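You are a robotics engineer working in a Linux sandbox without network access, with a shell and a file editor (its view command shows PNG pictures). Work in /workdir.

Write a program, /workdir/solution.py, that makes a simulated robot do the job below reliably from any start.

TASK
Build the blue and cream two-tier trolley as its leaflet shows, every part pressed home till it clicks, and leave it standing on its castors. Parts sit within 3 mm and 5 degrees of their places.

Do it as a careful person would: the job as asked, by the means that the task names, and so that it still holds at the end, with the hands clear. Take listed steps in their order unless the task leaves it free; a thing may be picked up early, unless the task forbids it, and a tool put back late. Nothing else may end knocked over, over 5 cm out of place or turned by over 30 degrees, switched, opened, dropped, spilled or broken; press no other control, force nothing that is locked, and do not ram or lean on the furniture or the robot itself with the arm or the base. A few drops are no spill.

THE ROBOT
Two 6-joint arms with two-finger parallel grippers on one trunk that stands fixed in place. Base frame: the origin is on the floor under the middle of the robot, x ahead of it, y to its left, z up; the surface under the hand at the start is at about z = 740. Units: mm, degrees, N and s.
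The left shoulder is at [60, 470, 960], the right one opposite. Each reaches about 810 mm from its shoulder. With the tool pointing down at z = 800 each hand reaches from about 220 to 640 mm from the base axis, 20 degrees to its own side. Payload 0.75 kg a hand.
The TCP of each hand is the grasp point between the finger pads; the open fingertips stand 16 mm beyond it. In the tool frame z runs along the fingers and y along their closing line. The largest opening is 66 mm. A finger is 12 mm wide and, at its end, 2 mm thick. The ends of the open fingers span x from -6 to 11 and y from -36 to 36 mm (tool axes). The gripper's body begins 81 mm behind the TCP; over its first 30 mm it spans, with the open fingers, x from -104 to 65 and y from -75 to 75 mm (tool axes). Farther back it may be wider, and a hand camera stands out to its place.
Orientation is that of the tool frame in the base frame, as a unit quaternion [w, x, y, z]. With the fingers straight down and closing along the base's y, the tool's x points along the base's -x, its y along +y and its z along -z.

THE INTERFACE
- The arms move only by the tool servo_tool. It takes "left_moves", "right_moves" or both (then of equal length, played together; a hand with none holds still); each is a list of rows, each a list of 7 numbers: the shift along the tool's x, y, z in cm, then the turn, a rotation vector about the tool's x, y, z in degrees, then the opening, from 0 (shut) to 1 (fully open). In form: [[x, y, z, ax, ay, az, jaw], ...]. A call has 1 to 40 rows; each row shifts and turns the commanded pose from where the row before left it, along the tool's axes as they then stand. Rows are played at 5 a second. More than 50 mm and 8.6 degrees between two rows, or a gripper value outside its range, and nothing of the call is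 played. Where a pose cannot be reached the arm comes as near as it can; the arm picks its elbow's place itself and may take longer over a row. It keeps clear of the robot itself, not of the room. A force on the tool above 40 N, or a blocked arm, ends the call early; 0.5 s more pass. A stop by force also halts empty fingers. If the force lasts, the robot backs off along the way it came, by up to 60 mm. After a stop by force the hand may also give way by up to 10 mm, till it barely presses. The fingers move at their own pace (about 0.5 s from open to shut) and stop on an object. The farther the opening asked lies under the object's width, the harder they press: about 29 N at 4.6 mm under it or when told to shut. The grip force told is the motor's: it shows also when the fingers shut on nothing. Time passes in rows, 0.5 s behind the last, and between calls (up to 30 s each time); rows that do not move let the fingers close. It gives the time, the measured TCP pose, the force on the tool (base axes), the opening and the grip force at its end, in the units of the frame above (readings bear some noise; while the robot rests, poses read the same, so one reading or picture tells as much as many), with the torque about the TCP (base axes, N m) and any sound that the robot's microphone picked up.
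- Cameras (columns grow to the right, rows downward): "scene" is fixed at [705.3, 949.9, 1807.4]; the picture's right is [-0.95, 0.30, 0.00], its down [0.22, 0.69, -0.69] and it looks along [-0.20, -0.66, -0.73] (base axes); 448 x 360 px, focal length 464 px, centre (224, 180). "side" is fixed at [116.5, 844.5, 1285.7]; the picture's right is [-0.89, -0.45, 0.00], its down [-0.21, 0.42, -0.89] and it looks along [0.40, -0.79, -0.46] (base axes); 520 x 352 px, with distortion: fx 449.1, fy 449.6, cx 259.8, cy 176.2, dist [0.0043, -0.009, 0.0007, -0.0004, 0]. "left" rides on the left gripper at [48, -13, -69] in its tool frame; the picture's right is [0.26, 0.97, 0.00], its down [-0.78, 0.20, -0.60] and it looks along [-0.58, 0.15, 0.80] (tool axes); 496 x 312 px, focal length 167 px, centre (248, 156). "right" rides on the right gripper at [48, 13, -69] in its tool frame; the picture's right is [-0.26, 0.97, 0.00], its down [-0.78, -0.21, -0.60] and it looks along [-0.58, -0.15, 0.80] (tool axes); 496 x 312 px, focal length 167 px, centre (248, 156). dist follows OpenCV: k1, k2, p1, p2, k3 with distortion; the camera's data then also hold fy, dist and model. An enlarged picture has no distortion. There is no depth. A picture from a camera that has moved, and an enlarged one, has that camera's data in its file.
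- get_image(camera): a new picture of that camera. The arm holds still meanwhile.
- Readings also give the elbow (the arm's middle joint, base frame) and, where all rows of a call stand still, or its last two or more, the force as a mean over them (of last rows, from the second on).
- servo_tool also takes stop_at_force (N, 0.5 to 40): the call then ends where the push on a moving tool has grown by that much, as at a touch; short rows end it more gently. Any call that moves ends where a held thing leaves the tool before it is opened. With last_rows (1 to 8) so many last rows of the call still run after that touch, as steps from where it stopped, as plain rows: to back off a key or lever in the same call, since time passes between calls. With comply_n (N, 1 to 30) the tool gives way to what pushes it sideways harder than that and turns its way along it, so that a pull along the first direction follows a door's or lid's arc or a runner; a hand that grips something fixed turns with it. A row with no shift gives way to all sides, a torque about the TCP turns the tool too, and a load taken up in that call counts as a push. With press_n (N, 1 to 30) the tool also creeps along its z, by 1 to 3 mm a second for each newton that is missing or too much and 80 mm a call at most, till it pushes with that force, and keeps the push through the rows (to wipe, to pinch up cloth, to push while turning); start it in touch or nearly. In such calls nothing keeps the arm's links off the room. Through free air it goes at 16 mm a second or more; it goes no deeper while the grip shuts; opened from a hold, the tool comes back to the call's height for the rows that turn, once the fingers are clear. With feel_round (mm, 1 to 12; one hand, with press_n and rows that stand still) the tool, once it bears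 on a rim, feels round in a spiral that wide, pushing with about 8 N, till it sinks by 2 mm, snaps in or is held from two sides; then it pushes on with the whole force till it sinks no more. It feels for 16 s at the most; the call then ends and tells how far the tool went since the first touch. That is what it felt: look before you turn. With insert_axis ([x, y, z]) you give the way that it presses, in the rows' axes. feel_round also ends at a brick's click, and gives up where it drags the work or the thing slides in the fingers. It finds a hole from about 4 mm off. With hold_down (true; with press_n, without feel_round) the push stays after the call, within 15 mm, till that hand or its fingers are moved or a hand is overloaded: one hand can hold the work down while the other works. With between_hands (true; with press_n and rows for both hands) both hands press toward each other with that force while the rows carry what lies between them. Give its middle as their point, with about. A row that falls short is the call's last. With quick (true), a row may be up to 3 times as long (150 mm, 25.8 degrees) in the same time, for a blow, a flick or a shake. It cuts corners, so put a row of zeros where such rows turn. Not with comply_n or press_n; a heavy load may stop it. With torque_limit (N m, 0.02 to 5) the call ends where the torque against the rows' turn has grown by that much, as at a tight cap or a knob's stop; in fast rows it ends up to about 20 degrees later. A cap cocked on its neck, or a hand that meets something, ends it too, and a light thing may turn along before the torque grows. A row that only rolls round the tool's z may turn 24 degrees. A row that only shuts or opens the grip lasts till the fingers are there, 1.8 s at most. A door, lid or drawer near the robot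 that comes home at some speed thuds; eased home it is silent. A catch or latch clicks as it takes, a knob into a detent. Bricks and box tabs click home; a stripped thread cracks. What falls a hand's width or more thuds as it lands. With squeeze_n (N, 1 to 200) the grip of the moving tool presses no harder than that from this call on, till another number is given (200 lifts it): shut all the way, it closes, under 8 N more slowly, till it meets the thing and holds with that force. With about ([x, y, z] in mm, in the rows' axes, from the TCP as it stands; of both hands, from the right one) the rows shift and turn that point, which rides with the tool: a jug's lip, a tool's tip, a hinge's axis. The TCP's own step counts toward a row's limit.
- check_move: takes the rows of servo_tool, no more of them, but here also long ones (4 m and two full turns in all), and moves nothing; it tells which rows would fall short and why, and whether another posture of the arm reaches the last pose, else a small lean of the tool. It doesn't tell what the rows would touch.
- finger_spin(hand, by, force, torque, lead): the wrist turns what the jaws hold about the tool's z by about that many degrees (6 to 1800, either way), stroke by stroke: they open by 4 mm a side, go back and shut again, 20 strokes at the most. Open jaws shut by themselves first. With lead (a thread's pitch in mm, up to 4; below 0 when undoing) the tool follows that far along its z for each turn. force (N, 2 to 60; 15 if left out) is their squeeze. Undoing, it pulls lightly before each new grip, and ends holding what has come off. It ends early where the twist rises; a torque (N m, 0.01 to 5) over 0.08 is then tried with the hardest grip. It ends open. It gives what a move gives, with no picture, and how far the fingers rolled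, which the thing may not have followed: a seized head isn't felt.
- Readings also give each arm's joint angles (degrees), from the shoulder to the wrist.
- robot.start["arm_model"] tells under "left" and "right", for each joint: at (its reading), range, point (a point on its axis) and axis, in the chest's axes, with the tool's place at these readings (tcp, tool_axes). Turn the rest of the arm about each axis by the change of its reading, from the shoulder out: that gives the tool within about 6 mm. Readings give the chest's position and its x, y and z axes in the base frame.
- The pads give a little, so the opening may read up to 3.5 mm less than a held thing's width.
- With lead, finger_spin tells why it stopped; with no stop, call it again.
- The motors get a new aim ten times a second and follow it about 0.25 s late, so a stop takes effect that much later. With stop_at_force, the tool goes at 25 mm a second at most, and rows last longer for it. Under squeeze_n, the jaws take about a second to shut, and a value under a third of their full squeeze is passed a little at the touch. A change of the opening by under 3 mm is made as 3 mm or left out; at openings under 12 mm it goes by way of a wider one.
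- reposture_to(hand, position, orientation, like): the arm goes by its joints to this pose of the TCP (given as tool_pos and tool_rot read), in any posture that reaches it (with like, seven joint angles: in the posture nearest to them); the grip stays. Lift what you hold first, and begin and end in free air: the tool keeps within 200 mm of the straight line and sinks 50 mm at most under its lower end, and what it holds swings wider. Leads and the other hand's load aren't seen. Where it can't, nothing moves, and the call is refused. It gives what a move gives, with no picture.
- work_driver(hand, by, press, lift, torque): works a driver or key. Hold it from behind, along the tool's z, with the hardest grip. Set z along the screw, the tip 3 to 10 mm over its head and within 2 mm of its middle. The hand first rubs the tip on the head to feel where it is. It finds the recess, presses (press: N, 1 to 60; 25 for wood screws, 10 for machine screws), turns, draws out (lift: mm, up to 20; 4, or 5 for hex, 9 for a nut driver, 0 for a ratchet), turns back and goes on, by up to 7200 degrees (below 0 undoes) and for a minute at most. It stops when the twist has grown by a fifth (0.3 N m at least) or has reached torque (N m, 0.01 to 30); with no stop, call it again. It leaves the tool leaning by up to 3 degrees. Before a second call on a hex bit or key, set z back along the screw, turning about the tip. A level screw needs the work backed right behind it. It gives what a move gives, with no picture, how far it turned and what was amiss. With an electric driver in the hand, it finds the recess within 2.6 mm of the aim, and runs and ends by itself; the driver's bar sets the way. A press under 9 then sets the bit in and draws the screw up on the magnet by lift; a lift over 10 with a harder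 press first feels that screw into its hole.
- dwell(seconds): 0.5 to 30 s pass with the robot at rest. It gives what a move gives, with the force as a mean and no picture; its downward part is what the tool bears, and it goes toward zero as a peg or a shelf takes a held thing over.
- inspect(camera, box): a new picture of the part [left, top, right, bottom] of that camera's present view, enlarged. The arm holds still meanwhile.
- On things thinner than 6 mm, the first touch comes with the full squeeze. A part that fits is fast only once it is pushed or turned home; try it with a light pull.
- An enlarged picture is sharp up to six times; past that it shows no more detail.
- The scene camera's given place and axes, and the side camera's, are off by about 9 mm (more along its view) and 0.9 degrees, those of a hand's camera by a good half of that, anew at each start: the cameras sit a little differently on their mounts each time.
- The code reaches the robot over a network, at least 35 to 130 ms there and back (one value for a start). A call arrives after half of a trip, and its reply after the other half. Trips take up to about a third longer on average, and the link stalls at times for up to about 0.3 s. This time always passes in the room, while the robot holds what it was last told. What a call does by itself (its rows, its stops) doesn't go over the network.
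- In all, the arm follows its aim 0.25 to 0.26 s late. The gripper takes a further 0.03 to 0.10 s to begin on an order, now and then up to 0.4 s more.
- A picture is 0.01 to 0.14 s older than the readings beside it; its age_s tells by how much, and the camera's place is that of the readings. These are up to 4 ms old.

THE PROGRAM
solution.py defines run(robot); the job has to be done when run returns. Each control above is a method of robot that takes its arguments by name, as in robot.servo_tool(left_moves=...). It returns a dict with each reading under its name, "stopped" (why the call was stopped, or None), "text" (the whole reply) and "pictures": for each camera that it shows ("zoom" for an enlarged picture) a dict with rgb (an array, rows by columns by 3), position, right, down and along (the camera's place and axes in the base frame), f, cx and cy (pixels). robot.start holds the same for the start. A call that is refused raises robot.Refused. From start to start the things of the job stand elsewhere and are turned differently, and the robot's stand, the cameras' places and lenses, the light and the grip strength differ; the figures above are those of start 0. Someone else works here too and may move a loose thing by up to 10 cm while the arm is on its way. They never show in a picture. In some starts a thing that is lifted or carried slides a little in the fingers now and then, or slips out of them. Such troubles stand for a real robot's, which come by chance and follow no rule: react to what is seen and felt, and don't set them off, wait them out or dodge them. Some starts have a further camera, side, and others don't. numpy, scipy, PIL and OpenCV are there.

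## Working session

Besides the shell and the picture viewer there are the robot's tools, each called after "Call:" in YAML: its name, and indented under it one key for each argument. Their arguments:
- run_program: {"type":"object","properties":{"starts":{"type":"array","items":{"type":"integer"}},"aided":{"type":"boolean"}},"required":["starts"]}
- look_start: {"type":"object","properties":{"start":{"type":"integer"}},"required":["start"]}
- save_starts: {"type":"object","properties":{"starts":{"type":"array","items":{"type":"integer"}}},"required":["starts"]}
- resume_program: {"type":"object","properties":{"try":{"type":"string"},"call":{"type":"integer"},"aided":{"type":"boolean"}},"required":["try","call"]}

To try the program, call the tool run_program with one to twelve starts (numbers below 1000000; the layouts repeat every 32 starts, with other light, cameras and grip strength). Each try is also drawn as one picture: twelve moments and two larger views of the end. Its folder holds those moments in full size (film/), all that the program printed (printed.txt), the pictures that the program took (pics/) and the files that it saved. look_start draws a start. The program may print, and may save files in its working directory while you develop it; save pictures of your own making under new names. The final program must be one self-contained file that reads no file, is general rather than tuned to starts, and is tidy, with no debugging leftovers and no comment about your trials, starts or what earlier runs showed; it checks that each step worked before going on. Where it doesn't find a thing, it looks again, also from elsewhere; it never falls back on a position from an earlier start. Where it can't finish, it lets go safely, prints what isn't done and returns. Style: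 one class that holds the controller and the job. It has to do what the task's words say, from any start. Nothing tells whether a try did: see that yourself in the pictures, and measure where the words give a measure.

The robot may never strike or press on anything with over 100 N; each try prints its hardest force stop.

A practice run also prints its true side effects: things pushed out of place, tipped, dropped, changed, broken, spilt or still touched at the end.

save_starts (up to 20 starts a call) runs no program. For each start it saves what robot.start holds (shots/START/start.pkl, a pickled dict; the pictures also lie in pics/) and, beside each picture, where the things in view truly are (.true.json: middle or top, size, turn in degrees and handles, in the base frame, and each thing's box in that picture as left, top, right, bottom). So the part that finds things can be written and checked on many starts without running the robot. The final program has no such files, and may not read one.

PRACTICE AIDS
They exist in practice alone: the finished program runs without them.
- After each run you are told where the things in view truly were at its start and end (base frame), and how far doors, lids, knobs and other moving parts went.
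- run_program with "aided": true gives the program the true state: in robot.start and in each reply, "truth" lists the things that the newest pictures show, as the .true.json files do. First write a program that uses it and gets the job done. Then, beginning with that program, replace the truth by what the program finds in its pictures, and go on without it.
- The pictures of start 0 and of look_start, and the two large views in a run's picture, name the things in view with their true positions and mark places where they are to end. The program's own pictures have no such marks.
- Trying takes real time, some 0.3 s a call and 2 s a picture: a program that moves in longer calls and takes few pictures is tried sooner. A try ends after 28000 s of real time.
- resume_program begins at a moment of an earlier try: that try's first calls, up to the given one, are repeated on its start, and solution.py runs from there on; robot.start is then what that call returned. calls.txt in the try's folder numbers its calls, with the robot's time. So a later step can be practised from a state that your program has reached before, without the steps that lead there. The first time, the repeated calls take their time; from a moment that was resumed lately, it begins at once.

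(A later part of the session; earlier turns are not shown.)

View /workdir/runs/076_start199/film.png

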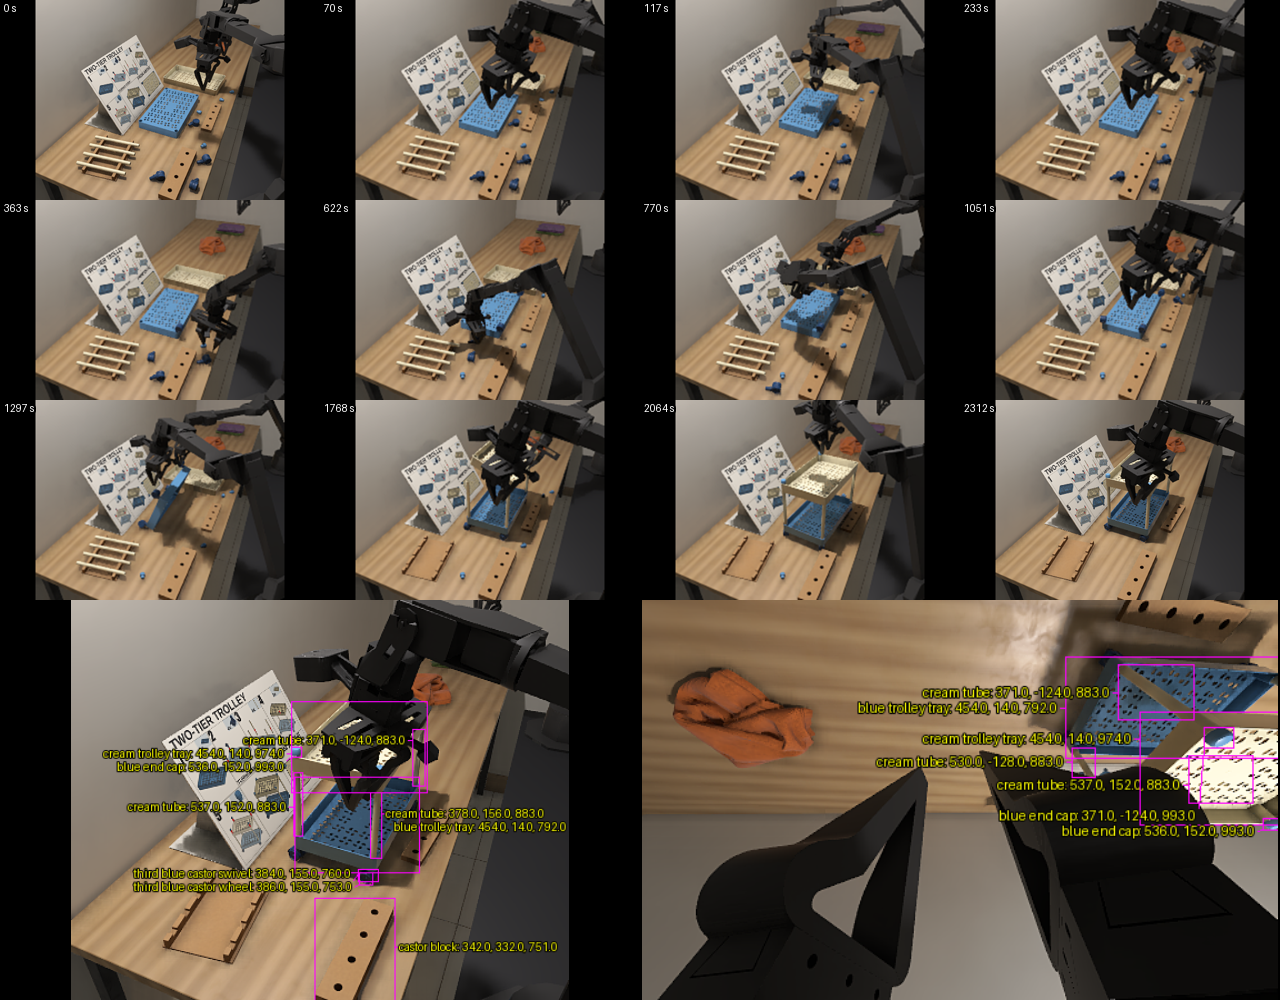

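Call:
run_program:
  starts: [206,207,208,209,210,211,212,213]

```text
start 206: the program ran to its end; ended at 1789 s after 1244 calls; force stops 0; side effects: none; picture: runs/077_start206/film.png
truly, at the start (base frame, mm): blue trolley tray middle [500.0, -40.0, 757.0], turned -90.0 degrees; blue castor middle [412.0, 168.0, 749.0], turned 172.0 degrees; blue castor middle [422.0, 372.0, 749.0], turned 156.0 degrees; blue castor middle [390.0, 280.0, 749.0], turned -86.0 degrees; blue castor middle [290.0, 287.0, 749.0], turned 112.0 degrees; cream tube middle [587.0, 332.0, 762.0], turned -122.0 degrees; cream tube middle [564.0, 294.0, 762.0], turned -122.0 degrees; cream tube middle [540.0, 256.0, 762.0], turned -122.0 degrees; cream tube middle [516.0, 218.0, 762.0], turned -122.0 degrees; cream trolley tray middle [475.0, -372.0, 757.0], turned -84.0 degrees; blue end cap middle [371.0, 25.0, 749.0], turned 90.0 degrees; blue end cap middle [384.0, -60.0, 749.0], turned 179.0 degrees; blue end cap middle [307.0, -248.0, 749.0], turned 90.0 degrees; blue end cap middle [301.0, -350.0, 749.0], turned 41.0 degrees; cap strip middle [320.0, -80.0, 747.0], turned -90.0 degrees; fourth blue castor wheel middle [301.0, 261.0, 756.0], turned to 4.7 degrees (shut 0.0, open 360.0)
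truly, at the end (base frame, mm): blue trolley tray middle [450.0, -21.0, 792.0], turned -92.0 degrees; blue castor middle [533.0, 117.0, 781.0], turned 179.0 degrees; blue castor middle [525.0, -163.0, 781.0], turned 179.0 degrees; blue castor middle [374.0, 121.0, 781.0], turned -164.0 degrees; cream tube middle [374.0, 121.0, 883.0], turned -23.0 degrees; cream tube middle [533.0, 117.0, 883.0], turned 11.0 degrees; cream tube middle [366.0, -158.0, 883.0], turned -31.0 degrees; cream tube middle [525.0, -163.0, 883.0], turned -113.0 degrees; cream trolley tray middle [450.0, -21.0, 974.0], turned 88.0 degrees; blue end cap middle [374.0, 121.0, 993.0], turned 8.0 degrees; blue end cap middle [533.0, 117.0, 993.0], turned 61.0 degrees; blue end cap middle [366.0, -159.0, 993.0], turned -47.0 degrees; blue end cap middle [525.0, -163.0, 993.0], turned -80.0 degrees; castor block middle [345.0, 270.0, 751.0], turned -90.0 degrees; third blue castor swivel middle [373.0, -158.0, 760.0], turned to -5.1 degrees (shut 0.0, open 360.0); third blue castor wheel middle [375.0, -158.0, 753.0], turned to -229.2 degrees (shut 0.0, open 360.0)
truly, parts that move: fourth blue castor wheel turns from 0 (shut) to 360 (open) degrees: 4.7 at the start, -174.5 to 21.2 on the way, -174.5 at the end; first blue castor swivel turns from 0 (shut) to 360 (open) degrees: 0 at the start, -9.8 to 18.9 on the way, 18.9 at the end; third blue castor wheel turns from 0 (shut) to 360 (open) degrees: -1.9 at the start, -238.4 to 24.9 on the way, -229.2 at the end; first blue castor wheel turns from 0 (shut) to 360 (open) degrees: -3.5 at the start, -89.6 to 1.6 on the way, -87.6 at the end; fourth blue castor swivel turns from 0 (shut) to 360 (open) degrees: -0.2 at the start, -4.7 to 42.2 on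 the way, 42.2 at the end; third blue castor swivel turns from 0 (shut) to 360 (open) degrees: 0.3 at the start, -18.7 to 10.4 on the way, -5.1 at the end; second blue castor swivel turns from 0 (shut) to 360 (open) degrees: 0.3 at the start, -20.9 to 6.9 on the way, -15.1 at the end; second blue castor wheel turns from 0 (shut) to 360 (open) degrees: -1.9 at the start, -125 to -1.3 on the way, -123.6 at the end
The trolley is built.

start 207: the program ran to its end; ended at 1787 s after 1301 calls; force stops 0; side effects: none; picture: runs/077_start207/film.png
truly, at the start (base frame, mm): blue trolley tray middle [500.0, 10.0, 757.0], turned -90.0 degrees; blue castor middle [334.0, 109.0, 749.0], turned -168.0 degrees; blue castor middle [409.0, 203.0, 752.0], turned 125.0 degrees; blue castor middle [325.0, 465.0, 749.0], turned 161.0 degrees; blue castor middle [439.0, 283.0, 749.0], turned -132.0 degrees; cream tube middle [533.0, 399.0, 762.0], turned -67.0 degrees; cream tube middle [551.0, 357.0, 762.0], turned -67.0 degrees; cream tube middle [568.0, 316.0, 762.0], turned -67.0 degrees; cream tube middle [586.0, 274.0, 762.0], turned -67.0 degrees; cream trolley tray middle [465.0, -398.0, 757.0], turned 80.0 degrees; blue end cap middle [285.0, 306.0, 749.0], turned 145.0 degrees; blue end cap middle [510.0, -198.0, 749.0], turned -94.0 degrees; blue end cap middle [332.0, 165.0, 749.0], turned 56.0 degrees; blue end cap middle [265.0, -99.0, 749.0], turned 49.0 degrees; cap strip middle [320.0, -30.0, 747.0], turned -90.0 degrees; first blue castor wheel middle [362.0, 114.0, 756.0], turned to -3.5 degrees (shut 0.0, open 360.0)
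truly, at the end (base frame, mm): blue trolley tray middle [452.0, 2.0, 792.0], turned -91.0 degrees; blue castor middle [534.0, 140.0, 781.0], turned -167.0 degrees; blue castor middle [370.0, -137.0, 781.0], turned 119.0 degrees; blue castor middle [529.0, -140.0, 781.0], turned 179.0 degrees; cream tube middle [375.0, 143.0, 883.0], turned -162.0 degrees; cream tube middle [534.0, 140.0, 883.0], turned 44.0 degrees; cream tube middle [370.0, -137.0, 883.0], turned -178.0 degrees; cream tube middle [529.0, -140.0, 883.0], turned -147.0 degrees; cream trolley tray middle [452.0, 2.0, 974.0], turned -91.0 degrees; blue end cap middle [534.0, 140.0, 993.0], turned 83.0 degrees; blue end cap middle [529.0, -140.0, 993.0], turned -104.0 degrees; blue end cap middle [375.0, 143.0, 993.0], turned 19.0 degrees; blue end cap middle [370.0, -137.0, 993.0], turned 99.0 degrees; castor block middle [345.0, 320.0, 751.0], turned -90.0 degrees; tube rest middle [559.0, 337.0, 751.0], turned -68.0 degrees; fourth blue castor swivel middle [381.0, 141.0, 760.0], turned to 170.7 degrees (shut 0.0, open 360.0)
truly, parts that move: first blue castor wheel turns from 0 (shut) to 360 (open) degrees: -3.5 at the start, -69.2 to -3.2 on the way, -30.6 at the end; second blue castor wheel turns from 0 (shut) to 360 (open) degrees: 10.5 at the start, -241.8 to 20.9 on the way, -241.8 at the end; second blue castor swivel turns from 0 (shut) to 360 (open) degrees: -1.2 at the start, -83.4 to -0.8 on the way, -61.6 at the end; first blue castor swivel turns from 0 (shut) to 360 (open) degrees: 0 at the start, -13.7 to 16.8 on the way, 16.5 at the end; fourth blue castor swivel turns from 0 (shut) to 360 (open) degrees: 0.3 at the start, -1.1 to 170.7 on the way, 170.7 at the end; fourth blue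 castor wheel turns from 0 (shut) to 360 (open) degrees: -2.8 at the start, -253.1 to -2.8 on the way, -243.8 at the end; third blue castor wheel turns from 0 (shut) to 360 (open) degrees: -8.9 at the start, -90.4 to -6.4 on the way, -59.4 at the end; third blue castor swivel turns from 0 (shut) to 360 (open) degrees: 1.2 at the start, -16.1 to 3.3 on the way, -4.9 at the end
The trolley is built.

start 208: the program ran to its end; ended at 1838 s after 1286 calls; force stops 0; side effects: none; picture: runs/077_start208/film.png
truly, at the start (base frame, mm): blue trolley tray middle [500.0, 60.0, 757.0], turned -90.0 degrees; blue castor middle [320.0, 159.0, 749.0], turned -39.0 degrees; blue castor middle [508.0, 252.0, 752.0], turned 138.0 degrees; blue castor middle [622.0, 275.0, 749.0], turned -70.0 degrees; blue castor middle [424.0, 243.0, 749.0], turned 46.0 degrees; cream tube middle [513.0, 482.0, 762.0], turned -80.0 degrees; cream tube middle [520.0, 438.0, 762.0], turned -80.0 degrees; cream tube middle [528.0, 393.0, 762.0], turned -80.0 degrees; cream tube middle [536.0, 349.0, 762.0], turned -80.0 degrees; cream trolley tray middle [419.0, -331.0, 757.0], turned 2.0 degrees; blue end cap middle [380.0, 138.0, 749.0], turned 90.0 degrees; blue end cap middle [277.0, 287.0, 749.0], turned 177.0 degrees; blue end cap middle [552.0, -119.0, 749.0], turned 77.0 degrees; blue end cap middle [338.0, 199.0, 749.0], turned 84.0 degrees; fourth blue castor wheel middle [405.0, 222.0, 756.0], turned to -2.8 degrees (shut 0.0, open 360.0); fourth blue castor swivel middle [409.0, 227.0, 755.0], turned to 0.3 degrees (shut 0.0, open 360.0)
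truly, at the end (base frame, mm): blue trolley tray middle [442.0, -7.0, 792.0], turned -85.0 degrees; blue castor middle [509.0, 140.0, 781.0], turned -174.0 degrees; blue castor middle [375.0, -153.0, 781.0], turned 5.0 degrees; cream tube middle [351.0, 126.0, 883.0], turned 170.0 degrees; cream tube middle [509.0, 140.0, 883.0], turned -159.0 degrees; cream tube middle [375.0, -153.0, 883.0], turned 43.0 degrees; cream tube middle [534.0, -139.0, 883.0], turned -24.0 degrees; cream trolley tray middle [442.0, -7.0, 974.0], turned -85.0 degrees; blue end cap middle [534.0, -139.0, 993.0], turned -97.0 degrees; blue end cap middle [510.0, 140.0, 993.0], turned 120.0 degrees; blue end cap middle [375.0, -153.0, 993.0], turned -15.0 degrees; blue end cap middle [351.0, 126.0, 993.0], turned 41.0 degrees; castor block middle [345.0, 370.0, 751.0], turned -90.0 degrees; tube rest middle [525.0, 415.0, 751.0], turned -80.0 degrees; third blue castor swivel middle [376.0, -147.0, 760.0], turned to 96.9 degrees (shut 0.0, open 360.0); third blue castor wheel middle [376.0, -145.0, 753.0], turned to 471.8 degrees (shut 0.0, open 360.0)
truly, parts that move: fourth blue castor wheel turns from 0 (shut) to 360 (open) degrees: -2.8 at the start, -85 to -2.8 on the way, -60.7 at the end; fourth blue castor swivel turns from 0 (shut) to 360 (open) degrees: 0.3 at the start, -26.7 to 8.6 on the way, -20.1 at the end; first blue castor swivel turns from 0 (shut) to 360 (open) degrees: 0 at the start, -2 to 30.8 on the way, 30.3 at the end; first blue castor wheel turns from 0 (shut) to 360 (open) degrees: -3.5 at the start, -203.4 to -3.5 on the way, -200.1 at the end; second blue castor wheel turns from 0 (shut) to 360 (open) degrees: 11.2 at the start, -65.2 to 268.5 on the way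, 268.4 at the end; second blue castor swivel turns from 0 (shut) to 360 (open) degrees: -1.1 at the start, -76.1 to -1.1 on the way, -27.4 at the end; third blue castor wheel turns from 0 (shut) to 360 (open) degrees: -1.9 at the start, -80 to 511.8 on the way, 471.8 at the end; third blue castor swivel turns from 0 (shut) to 360 (open) degrees: 0.3 at the start, -14.3 to 96.9 on the way, 96.9 at the end
The trolley is built.

start 209: the program ran to its end; ended at 2044 s after 1457 calls; force stops 0; side effects: none; picture: runs/077_start209/film.png
truly, at the start (base frame, mm): blue trolley tray middle [550.0, 60.0, 757.0], turned -90.0 degrees; blue castor middle [351.0, 521.0, 749.0], turned -162.0 degrees; blue castor middle [668.0, 475.0, 749.0], turned 40.0 degrees; blue castor middle [398.0, 218.0, 752.0], turned -122.0 degrees; blue castor middle [418.0, 517.0, 749.0], turned -121.0 degrees; cream tube middle [545.0, 435.0, 762.0], turned -84.0 degrees; cream tube middle [550.0, 391.0, 762.0], turned -83.0 degrees; cream tube middle [556.0, 346.0, 762.0], turned -83.0 degrees; cream tube middle [561.0, 301.0, 762.0], turned -83.0 degrees; cream trolley tray middle [642.0, -313.0, 757.0], turned 66.0 degrees; blue end cap middle [318.0, 271.0, 749.0], turned -116.0 degrees; blue end cap middle [428.0, 126.0, 749.0], turned -44.0 degrees; blue end cap middle [374.0, -148.0, 749.0], turned 157.0 degrees; blue end cap middle [394.0, 132.0, 749.0], turned -82.0 degrees; cap strip middle [370.0, 20.0, 747.0], turned -90.0 degrees; third blue castor swivel middle [383.0, 235.0, 752.0], turned to 3.8 degrees (shut 0.0, open 360.0)
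truly, at the end (base frame, mm): blue trolley tray middle [498.0, 11.0, 792.0], turned -88.0 degrees; blue castor middle [583.0, -126.0, 781.0], turned -158.0 degrees; blue castor middle [424.0, -133.0, 781.0], turned -164.0 degrees; blue castor middle [572.0, 154.0, 781.0], turned -87.0 degrees; cream tube middle [413.0, 147.0, 883.0], turned -159.0 degrees; cream tube middle [572.0, 154.0, 883.0], turned -146.0 degrees; cream tube middle [424.0, -133.0, 883.0], turned 98.0 degrees; cream tube middle [583.0, -126.0, 883.0], turned -154.0 degrees; cream trolley tray middle [498.0, 11.0, 974.0], turned 92.0 degrees; blue end cap middle [571.0, 154.0, 993.0], turned 109.0 degrees; blue end cap middle [413.0, 147.0, 993.0], turned 25.0 degrees; blue end cap middle [425.0, -133.0, 993.0], turned 106.0 degrees; blue end cap middle [584.0, -126.0, 993.0], turned -159.0 degrees; castor block middle [395.0, 370.0, 751.0], turned -90.0 degrees; tube rest middle [552.0, 369.0, 751.0], turned -82.0 degrees; fourth blue castor swivel middle [419.0, 147.0, 760.0], turned to 108.1 degrees (shut 0.0, open 360.0)
truly, parts that move: third blue castor swivel turns from 0 (shut) to 360 (open) degrees: 3.8 at the start, 3.8 to 194.9 on the way, 181.1 at the end; third blue castor wheel turns from 0 (shut) to 360 (open) degrees: 26.4 at the start, -50.3 to 33.4 on the way, -0.8 at the end; first blue castor wheel turns from 0 (shut) to 360 (open) degrees: -3.5 at the start, -104 to -2.8 on the way, -71.2 at the end; fourth blue castor wheel turns from 0 (shut) to 360 (open) degrees: -2.8 at the start, -145.4 to 27.2 on the way, -127.8 at the end; fourth blue castor swivel turns from 0 (shut) to 360 (open) degrees: 0.3 at the start, 0.3 to 143.6 on the way, 108.1 at the end; first blue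 castor swivel turns from 0 (shut) to 360 (open) degrees: 0 at the start, -139.3 to 21 on the way, -139.3 at the end; second blue castor wheel turns from 0 (shut) to 360 (open) degrees: 2.1 at the start, -241.1 to 20.3 on the way, -241.1 at the end; second blue castor swivel turns from 0 (shut) to 360 (open) degrees: 0 at the start, -101.2 to 20.6 on the way, -82.9 at the end
Trouble: the trolley has rolled away.
The trolley is built.

start 210: the program ran to its end; ended at 1780 s after 1307 calls; force stops 0; side effects: none; picture: runs/077_start210/film.png
truly, at the start (base frame, mm): blue trolley tray middle [500.0, 60.0, 757.0], turned -90.0 degrees; blue castor middle [627.0, 411.0, 749.0], turned -84.0 degrees; blue castor middle [337.0, 532.0, 749.0], turned -133.0 degrees; blue castor middle [457.0, 246.0, 749.0], turned -18.0 degrees; blue castor middle [467.0, 507.0, 749.0], turned 45.0 degrees; cream tube middle [496.0, 439.0, 762.0], turned -89.0 degrees; cream tube middle [497.0, 394.0, 762.0], turned -89.0 degrees; cream tube middle [498.0, 349.0, 762.0], turned -89.0 degrees; cream tube middle [499.0, 304.0, 762.0], turned -89.0 degrees; cream trolley tray middle [412.0, -321.0, 757.0], turned 78.0 degrees; blue end cap middle [374.0, 177.0, 749.0], turned -126.0 degrees; blue end cap middle [382.0, 106.0, 749.0], turned -176.0 degrees; blue end cap middle [309.0, 167.0, 749.0], turned -100.0 degrees; blue end cap middle [377.0, -45.0, 749.0], turned 179.0 degrees; cap strip middle [320.0, 20.0, 747.0], turned -90.0 degrees; third blue castor wheel middle [430.0, 254.0, 756.0], turned to -1.9 degrees (shut 0.0, open 360.0)
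truly, at the end (base frame, mm): blue trolley tray middle [447.0, 43.0, 792.0], turned -89.0 degrees; blue castor middle [371.0, -98.0, 781.0], turned 17.0 degrees; cream tube middle [365.0, 181.0, 883.0], turned 153.0 degrees; cream tube middle [524.0, 185.0, 883.0], turned -148.0 degrees; cream tube middle [371.0, -98.0, 883.0], turned 14.0 degrees; cream tube middle [530.0, -95.0, 883.0], turned -14.0 degrees; cream trolley tray middle [447.0, 43.0, 974.0], turned -89.0 degrees; blue end cap middle [365.0, 182.0, 993.0], turned 18.0 degrees; blue end cap middle [371.0, -98.0, 993.0], turned -55.0 degrees; blue end cap middle [524.0, 185.0, 993.0], turned 45.0 degrees; blue end cap middle [530.0, -95.0, 993.0], turned -54.0 degrees; castor block middle [345.0, 370.0, 751.0], turned -90.0 degrees; tube rest middle [498.0, 370.0, 751.0], turned -89.0 degrees; fourth blue castor swivel middle [360.0, 185.0, 760.0], turned to 30.1 degrees (shut 0.0, open 360.0); fourth blue castor wheel middle [358.0, 187.0, 753.0], turned to 568.8 degrees (shut 0.0, open 360.0)
truly, parts that move: third blue castor wheel turns from 0 (shut) to 360 (open) degrees: -1.9 at the start, -94.3 to 32.2 on the way, -65.6 at the end; third blue castor swivel turns from 0 (shut) to 360 (open) degrees: 0.3 at the start, -7.2 to 18.5 on the way, 18 at the end; fourth blue castor wheel turns from 0 (shut) to 360 (open) degrees: -2.8 at the start, -81.2 to 569.7 on the way, 568.8 at the end; second blue castor swivel turns from 0 (shut) to 360 (open) degrees: 0.3 at the start, -30.1 to 1.1 on the way, -19.2 at the end; second blue castor wheel turns from 0 (shut) to 360 (open) degrees: -1.9 at the start, -85.2 to -1.4 on the way, -73.1 at the end; fourth blue castor swivel turns from 0 (shut) to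 360 (open) degrees: 0.3 at the start, -1.7 to 40.5 on the way, 30.1 at the end; first blue castor wheel turns from 0 (shut) to 360 (open) degrees: -3.5 at the start, -5 to 511.9 on the way, 481.5 at the end; first blue castor swivel turns from 0 (shut) to 360 (open) degrees: 0 at the start, -15.7 to 68.9 on the way, 68.9 at the end
The trolley is built.

start 211: the program ran to its end; ended at 4002 s after 3085 calls; force stops 0; side effects: none; picture: runs/077_start211/film.png
truly, at the start (base frame, mm): blue trolley tray middle [550.0, -140.0, 757.0], turned -90.0 degrees; blue castor middle [395.0, -42.0, 749.0], turned -108.0 degrees; blue castor middle [520.0, 63.0, 749.0], turned -127.0 degrees; blue castor middle [331.0, -16.0, 749.0], turned -46.0 degrees; blue castor middle [349.0, 330.0, 749.0], turned -142.0 degrees; cream tube middle [549.0, 276.0, 762.0], turned -70.0 degrees; cream tube middle [564.0, 233.0, 762.0], turned -70.0 degrees; cream tube middle [580.0, 191.0, 762.0], turned -70.0 degrees; cream tube middle [595.0, 149.0, 762.0], turned -70.0 degrees; cream trolley tray middle [595.0, -519.0, 757.0], turned -164.0 degrees; blue end cap middle [424.0, -214.0, 749.0], turned -1.0 degrees; blue end cap middle [432.0, -123.0, 749.0], turned -47.0 degrees; blue end cap middle [377.0, -341.0, 749.0], turned -82.0 degrees; third blue castor wheel middle [311.0, 4.0, 756.0], turned to -1.9 degrees (shut 0.0, open 360.0); third blue castor swivel middle [315.0, -1.0, 755.0], turned to 0.3 degrees (shut 0.0, open 360.0); first blue castor wheel middle [404.0, -15.0, 756.0], turned to -3.5 degrees (shut 0.0, open 360.0)
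truly, at the end (base frame, mm): blue trolley tray middle [600.0, 26.0, 792.0], turned -92.0 degrees; blue castor middle [516.0, -112.0, 781.0], turned 164.0 degrees; blue castor middle [675.0, -117.0, 781.0], turned 177.0 degrees; cream tube middle [524.0, 168.0, 883.0], turned 10.0 degrees; cream tube middle [683.0, 163.0, 883.0], turned 23.0 degrees; cream tube middle [516.0, -112.0, 883.0], turned 132.0 degrees; cream tube middle [675.0, -117.0, 883.0], turned 168.0 degrees; cream trolley tray middle [600.0, 26.0, 974.0], turned -92.0 degrees; blue end cap middle [675.0, -117.0, 993.0], turned -50.0 degrees; blue end cap middle [684.0, 163.0, 993.0], turned 121.0 degrees; blue end cap middle [516.0, -112.0, 993.0], turned -23.0 degrees; cap strip middle [370.0, -180.0, 747.0], turned -90.0 degrees; castor block middle [395.0, 170.0, 751.0], turned -90.0 degrees
truly, parts that move: third blue castor wheel turns from 0 (shut) to 360 (open) degrees: -1.9 at the start, -1792.6 to -1.4 on the way, -1792.6 at the end; third blue castor swivel turns from 0 (shut) to 360 (open) degrees: 0.3 at the start, -288.2 to 3.8 on the way, -274.2 at the end; first blue castor wheel turns from 0 (shut) to 360 (open) degrees: -3.5 at the start, -1018.2 to -3.2 on the way, -568.1 at the end; fourth blue castor wheel turns from 0 (shut) to 360 (open) degrees: -2.8 at the start, -690.8 to -2.8 on the way, -690.8 at the end; fourth blue castor swivel turns from 0 (shut) to 360 (open) degrees: 0.3 at the start, -25.1 to 187.2 on the way, 187.2 at the end; first blue castor swivel turns from 0 (shut) to 360 (open) degrees: 0 at the start, -216.3 to 2.3 on the way, -216.3 at the end; second blue castor swivel turns from 0 (shut) to 360 (open) degrees: 0.3 at the start, -0.2 to 288.5 on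 the way, 277.2 at the end; second blue castor wheel turns from 0 (shut) to 360 (open) degrees: -1.9 at the start, -298.1 to 478.5 on the way, -49.2 at the end
Trouble: the fingers missed the cap.
Trouble: no further cap is to be found.
Trouble: no further cap is to be found.
Trouble: no further cap is to be found.
Trouble: no further cap is to be found.
Trouble: no further cap is to be found.
Trouble: no further cap is to be found.
Trouble: no further cap is to be found.
Not done: cap 4, the last check.

start 212: the program ran to its end; ended at 3920 s after 3076 calls; force stops 0; side effects: none; picture: runs/077_start212/film.png
truly, at the start (base frame, mm): blue trolley tray middle [550.0, 60.0, 757.0], turned -90.0 degrees; blue castor middle [338.0, 424.0, 749.0], turned -101.0 degrees; blue castor middle [434.0, 74.0, 749.0], turned 60.0 degrees; blue castor middle [408.0, 34.0, 750.0], turned 10.0 degrees; blue castor middle [332.0, 356.0, 749.0], turned 20.0 degrees; cream tube middle [559.0, 447.0, 762.0], turned -103.0 degrees; cream tube middle [549.0, 403.0, 762.0], turned -103.0 degrees; cream tube middle [540.0, 359.0, 762.0], turned -103.0 degrees; cream tube middle [530.0, 315.0, 762.0], turned -103.0 degrees; cream trolley tray middle [562.0, -388.0, 757.0], turned -179.0 degrees; blue end cap middle [376.0, -249.0, 749.0], turned 39.0 degrees; blue end cap middle [379.0, 186.0, 749.0], turned 57.0 degrees; blue end cap middle [357.0, -118.0, 749.0], turned -169.0 degrees; blue end cap middle [332.0, 173.0, 749.0], turned 136.0 degrees; third blue castor wheel middle [387.0, 31.0, 770.0], turned to -2.1 degrees (shut 0.0, open 360.0); third blue castor swivel middle [392.0, 32.0, 766.0], turned to -1.2 degrees (shut 0.0, open 360.0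)
truly, at the end (base frame, mm): blue trolley tray middle [488.0, 9.0, 757.0], turned -88.0 degrees; blue castor middle [413.0, -134.0, 768.0], turned 15.0 degrees; blue castor middle [404.0, 146.0, 768.0], turned 2.0 degrees; blue castor middle [563.0, 151.0, 768.0], turned -87.0 degrees; cream tube middle [559.0, 447.0, 762.0], turned -103.0 degrees; cream tube middle [549.0, 403.0, 762.0], turned -103.0 degrees; cream tube middle [540.0, 359.0, 762.0], turned -103.0 degrees; cream tube middle [530.0, 315.0, 762.0], turned -103.0 degrees; cream trolley tray middle [562.0, -388.0, 757.0], turned -179.0 degrees; blue end cap middle [376.0, -249.0, 749.0], turned 39.0 degrees; blue end cap middle [430.0, 203.0, 749.0], turned 77.0 degrees; blue end cap middle [456.0, -230.0, 749.0], turned -109.0 degrees; blue end cap middle [332.0, 173.0, 749.0], turned 136.0 degrees; castor block middle [395.0, 370.0, 751.0], turned -90.0 degrees; third blue castor wheel middle [396.0, 146.0, 796.0], turned to 36.3 degrees (shut 0.0, open 360.0); third blue castor swivel middle [398.0, 146.0, 790.0], turned to 0.3 degrees (shut 0.0, open 360.0)
truly, parts that move: third blue castor wheel turns from 0 (shut) to 360 (open) degrees: -2.1 at the start, -56.2 to 42.1 on the way, 36.3 at the end; third blue castor swivel turns from 0 (shut) to 360 (open) degrees: -1.2 at the start, -4.5 to 0.7 on the way, 0.3 at the end; second blue castor swivel turns from 0 (shut) to 360 (open) degrees: -0.3 at the start, -57.7 to 12.7 on the way, -57.2 at the end; second blue castor wheel turns from 0 (shut) to 360 (open) degrees: -3.6 at the start, -84.5 to 50.4 on the way, 50.4 at the end; fourth blue castor swivel turns from 0 (shut) to 360 (open) degrees: 0.3 at the start, -78.3 to 0.3 on the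 way, -78 at the end; fourth blue castor wheel turns from 0 (shut) to 360 (open) degrees: -4.3 at the start, -18.1 to -3.5 on the way, -15.4 at the end; first blue castor wheel turns from 0 (shut) to 360 (open) degrees: -3.5 at the start, -6.2 to -2.9 on the way, -6.2 at the end; first blue castor swivel turns from 0 (shut) to 360 (open) degrees: 0 at the start, -20 to 0 on the way, -11.2 at the end
Trouble: the right hand lost its load or met something.
Trouble: no further castor is to be found.
Trouble: no further castor is to be found.
Trouble: no further castor is to be found.
Trouble: no further castor is to be found.
Trouble: no further castor is to be found.
Trouble: no further castor is to be found.
Trouble: no further castor is to be found.
Not done: castor 4, turning over, tube 1, tube 2, tube 3, tube 4, the cream tray, pressing it home, cap 1, cap 2, cap 3, cap 4, the last check.

start 213: the program ran to its end; ended at 1865 s after 1326 calls; force stops 0; side effects: none; picture: runs/077_start213/film.png
truly, at the start (base frame, mm): blue trolley tray middle [550.0, -90.0, 757.0], turned -90.0 degrees; blue castor middle [446.0, 118.0, 749.0], turned -76.0 degrees; blue castor middle [459.0, 367.0, 749.0], turned -118.0 degrees; blue castor middle [427.0, -142.0, 749.0], turned 37.0 degrees; blue castor middle [381.0, 84.0, 749.0], turned 4.0 degrees; cream tube middle [548.0, 282.0, 762.0], turned -77.0 degrees; cream tube middle [558.0, 238.0, 762.0], turned -77.0 degrees; cream tube middle [569.0, 194.0, 762.0], turned -77.0 degrees; cream tube middle [579.0, 151.0, 762.0], turned -77.0 degrees; cream trolley tray middle [537.0, -522.0, 757.0], turned -146.0 degrees; blue end cap middle [321.0, 111.0, 749.0], turned -172.0 degrees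; blue end cap middle [431.0, 14.0, 749.0], turned 111.0 degrees; blue end cap middle [410.0, -263.0, 749.0], turned 142.0 degrees; blue end cap middle [341.0, 44.0, 749.0], turned 25.0 degrees; fourth blue castor wheel middle [353.0, 82.0, 756.0], turned to -2.8 degrees (shut 0.0, open 360.0); fourth blue castor swivel middle [359.0, 82.0, 755.0], turned to 0.3 degrees (shut 0.0, open 360.0)
truly, at the end (base frame, mm): blue trolley tray middle [499.0, -79.0, 792.0], turned -89.0 degrees; blue castor middle [582.0, -217.0, 781.0], turned -179.0 degrees; blue castor middle [575.0, 63.0, 781.0], turned -178.0 degrees; blue castor middle [416.0, 59.0, 781.0], turned -15.0 degrees; cream tube middle [416.0, 59.0, 883.0], turned 28.0 degrees; cream tube middle [575.0, 63.0, 883.0], turned 26.0 degrees; cream tube middle [423.0, -221.0, 883.0], turned 166.0 degrees; cream tube middle [582.0, -217.0, 883.0], turned -159.0 degrees; cream trolley tray middle [499.0, -79.0, 974.0], turned -89.0 degrees; blue end cap middle [416.0, 59.0, 993.0], turned 116.0 degrees; blue end cap middle [423.0, -221.0, 993.0], turned -48.0 degrees; blue end cap middle [582.0, -217.0, 993.0], turned -65.0 degrees; blue end cap middle [575.0, 63.0, 993.0], turned 135.0 degrees; first blue castor swivel middle [421.0, -214.0, 760.0], turned to 92.2 degrees (shut 0.0, open 360.0); castor block middle [393.0, 221.0, 751.0], turned -91.0 degrees; first blue castor wheel middle [421.0, -213.0, 753.0], turned to 378.5 degrees (shut 0.0, open 360.0)
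truly, parts that move: fourth blue castor wheel turns from 0 (shut) to 360 (open) degrees: -2.8 at the start, -84.2 to 428.5 on the way, 419.9 at the end; fourth blue castor swivel turns from 0 (shut) to 360 (open) degrees: 0.3 at the start, -124 to 7.7 on the way, -120.1 at the end; third blue castor wheel turns from 0 (shut) to 360 (open) degrees: -5.3 at the start, -140.4 to -0.8 on the way, -140.4 at the end; third blue castor swivel turns from 0 (shut) to 360 (open) degrees: -0 at the start, -11.4 to 8.5 on the way, 5.2 at the end; first blue castor swivel turns from 0 (shut) to 360 (open) degrees: 0 at the start, -3.1 to 92.2 on the way, 92.2 at the end; first blue castor wheel turns from 0 (shut) to 360 (open) degrees: -3.5 at the start, -80.7 to 431.7 on the way, 378.5 at the end; second blue castor wheel turns from 0 (shut) to 360 (open) degrees: -1.9 at the start, -86.2 to -1.9 on the way, -82.7 at the end; second blue castor swivel turns from 0 (shut) to 360 (open) degrees: 0.3 at the start, -84 to 17 on the way, -79.9 at the end
The trolley is built.
```

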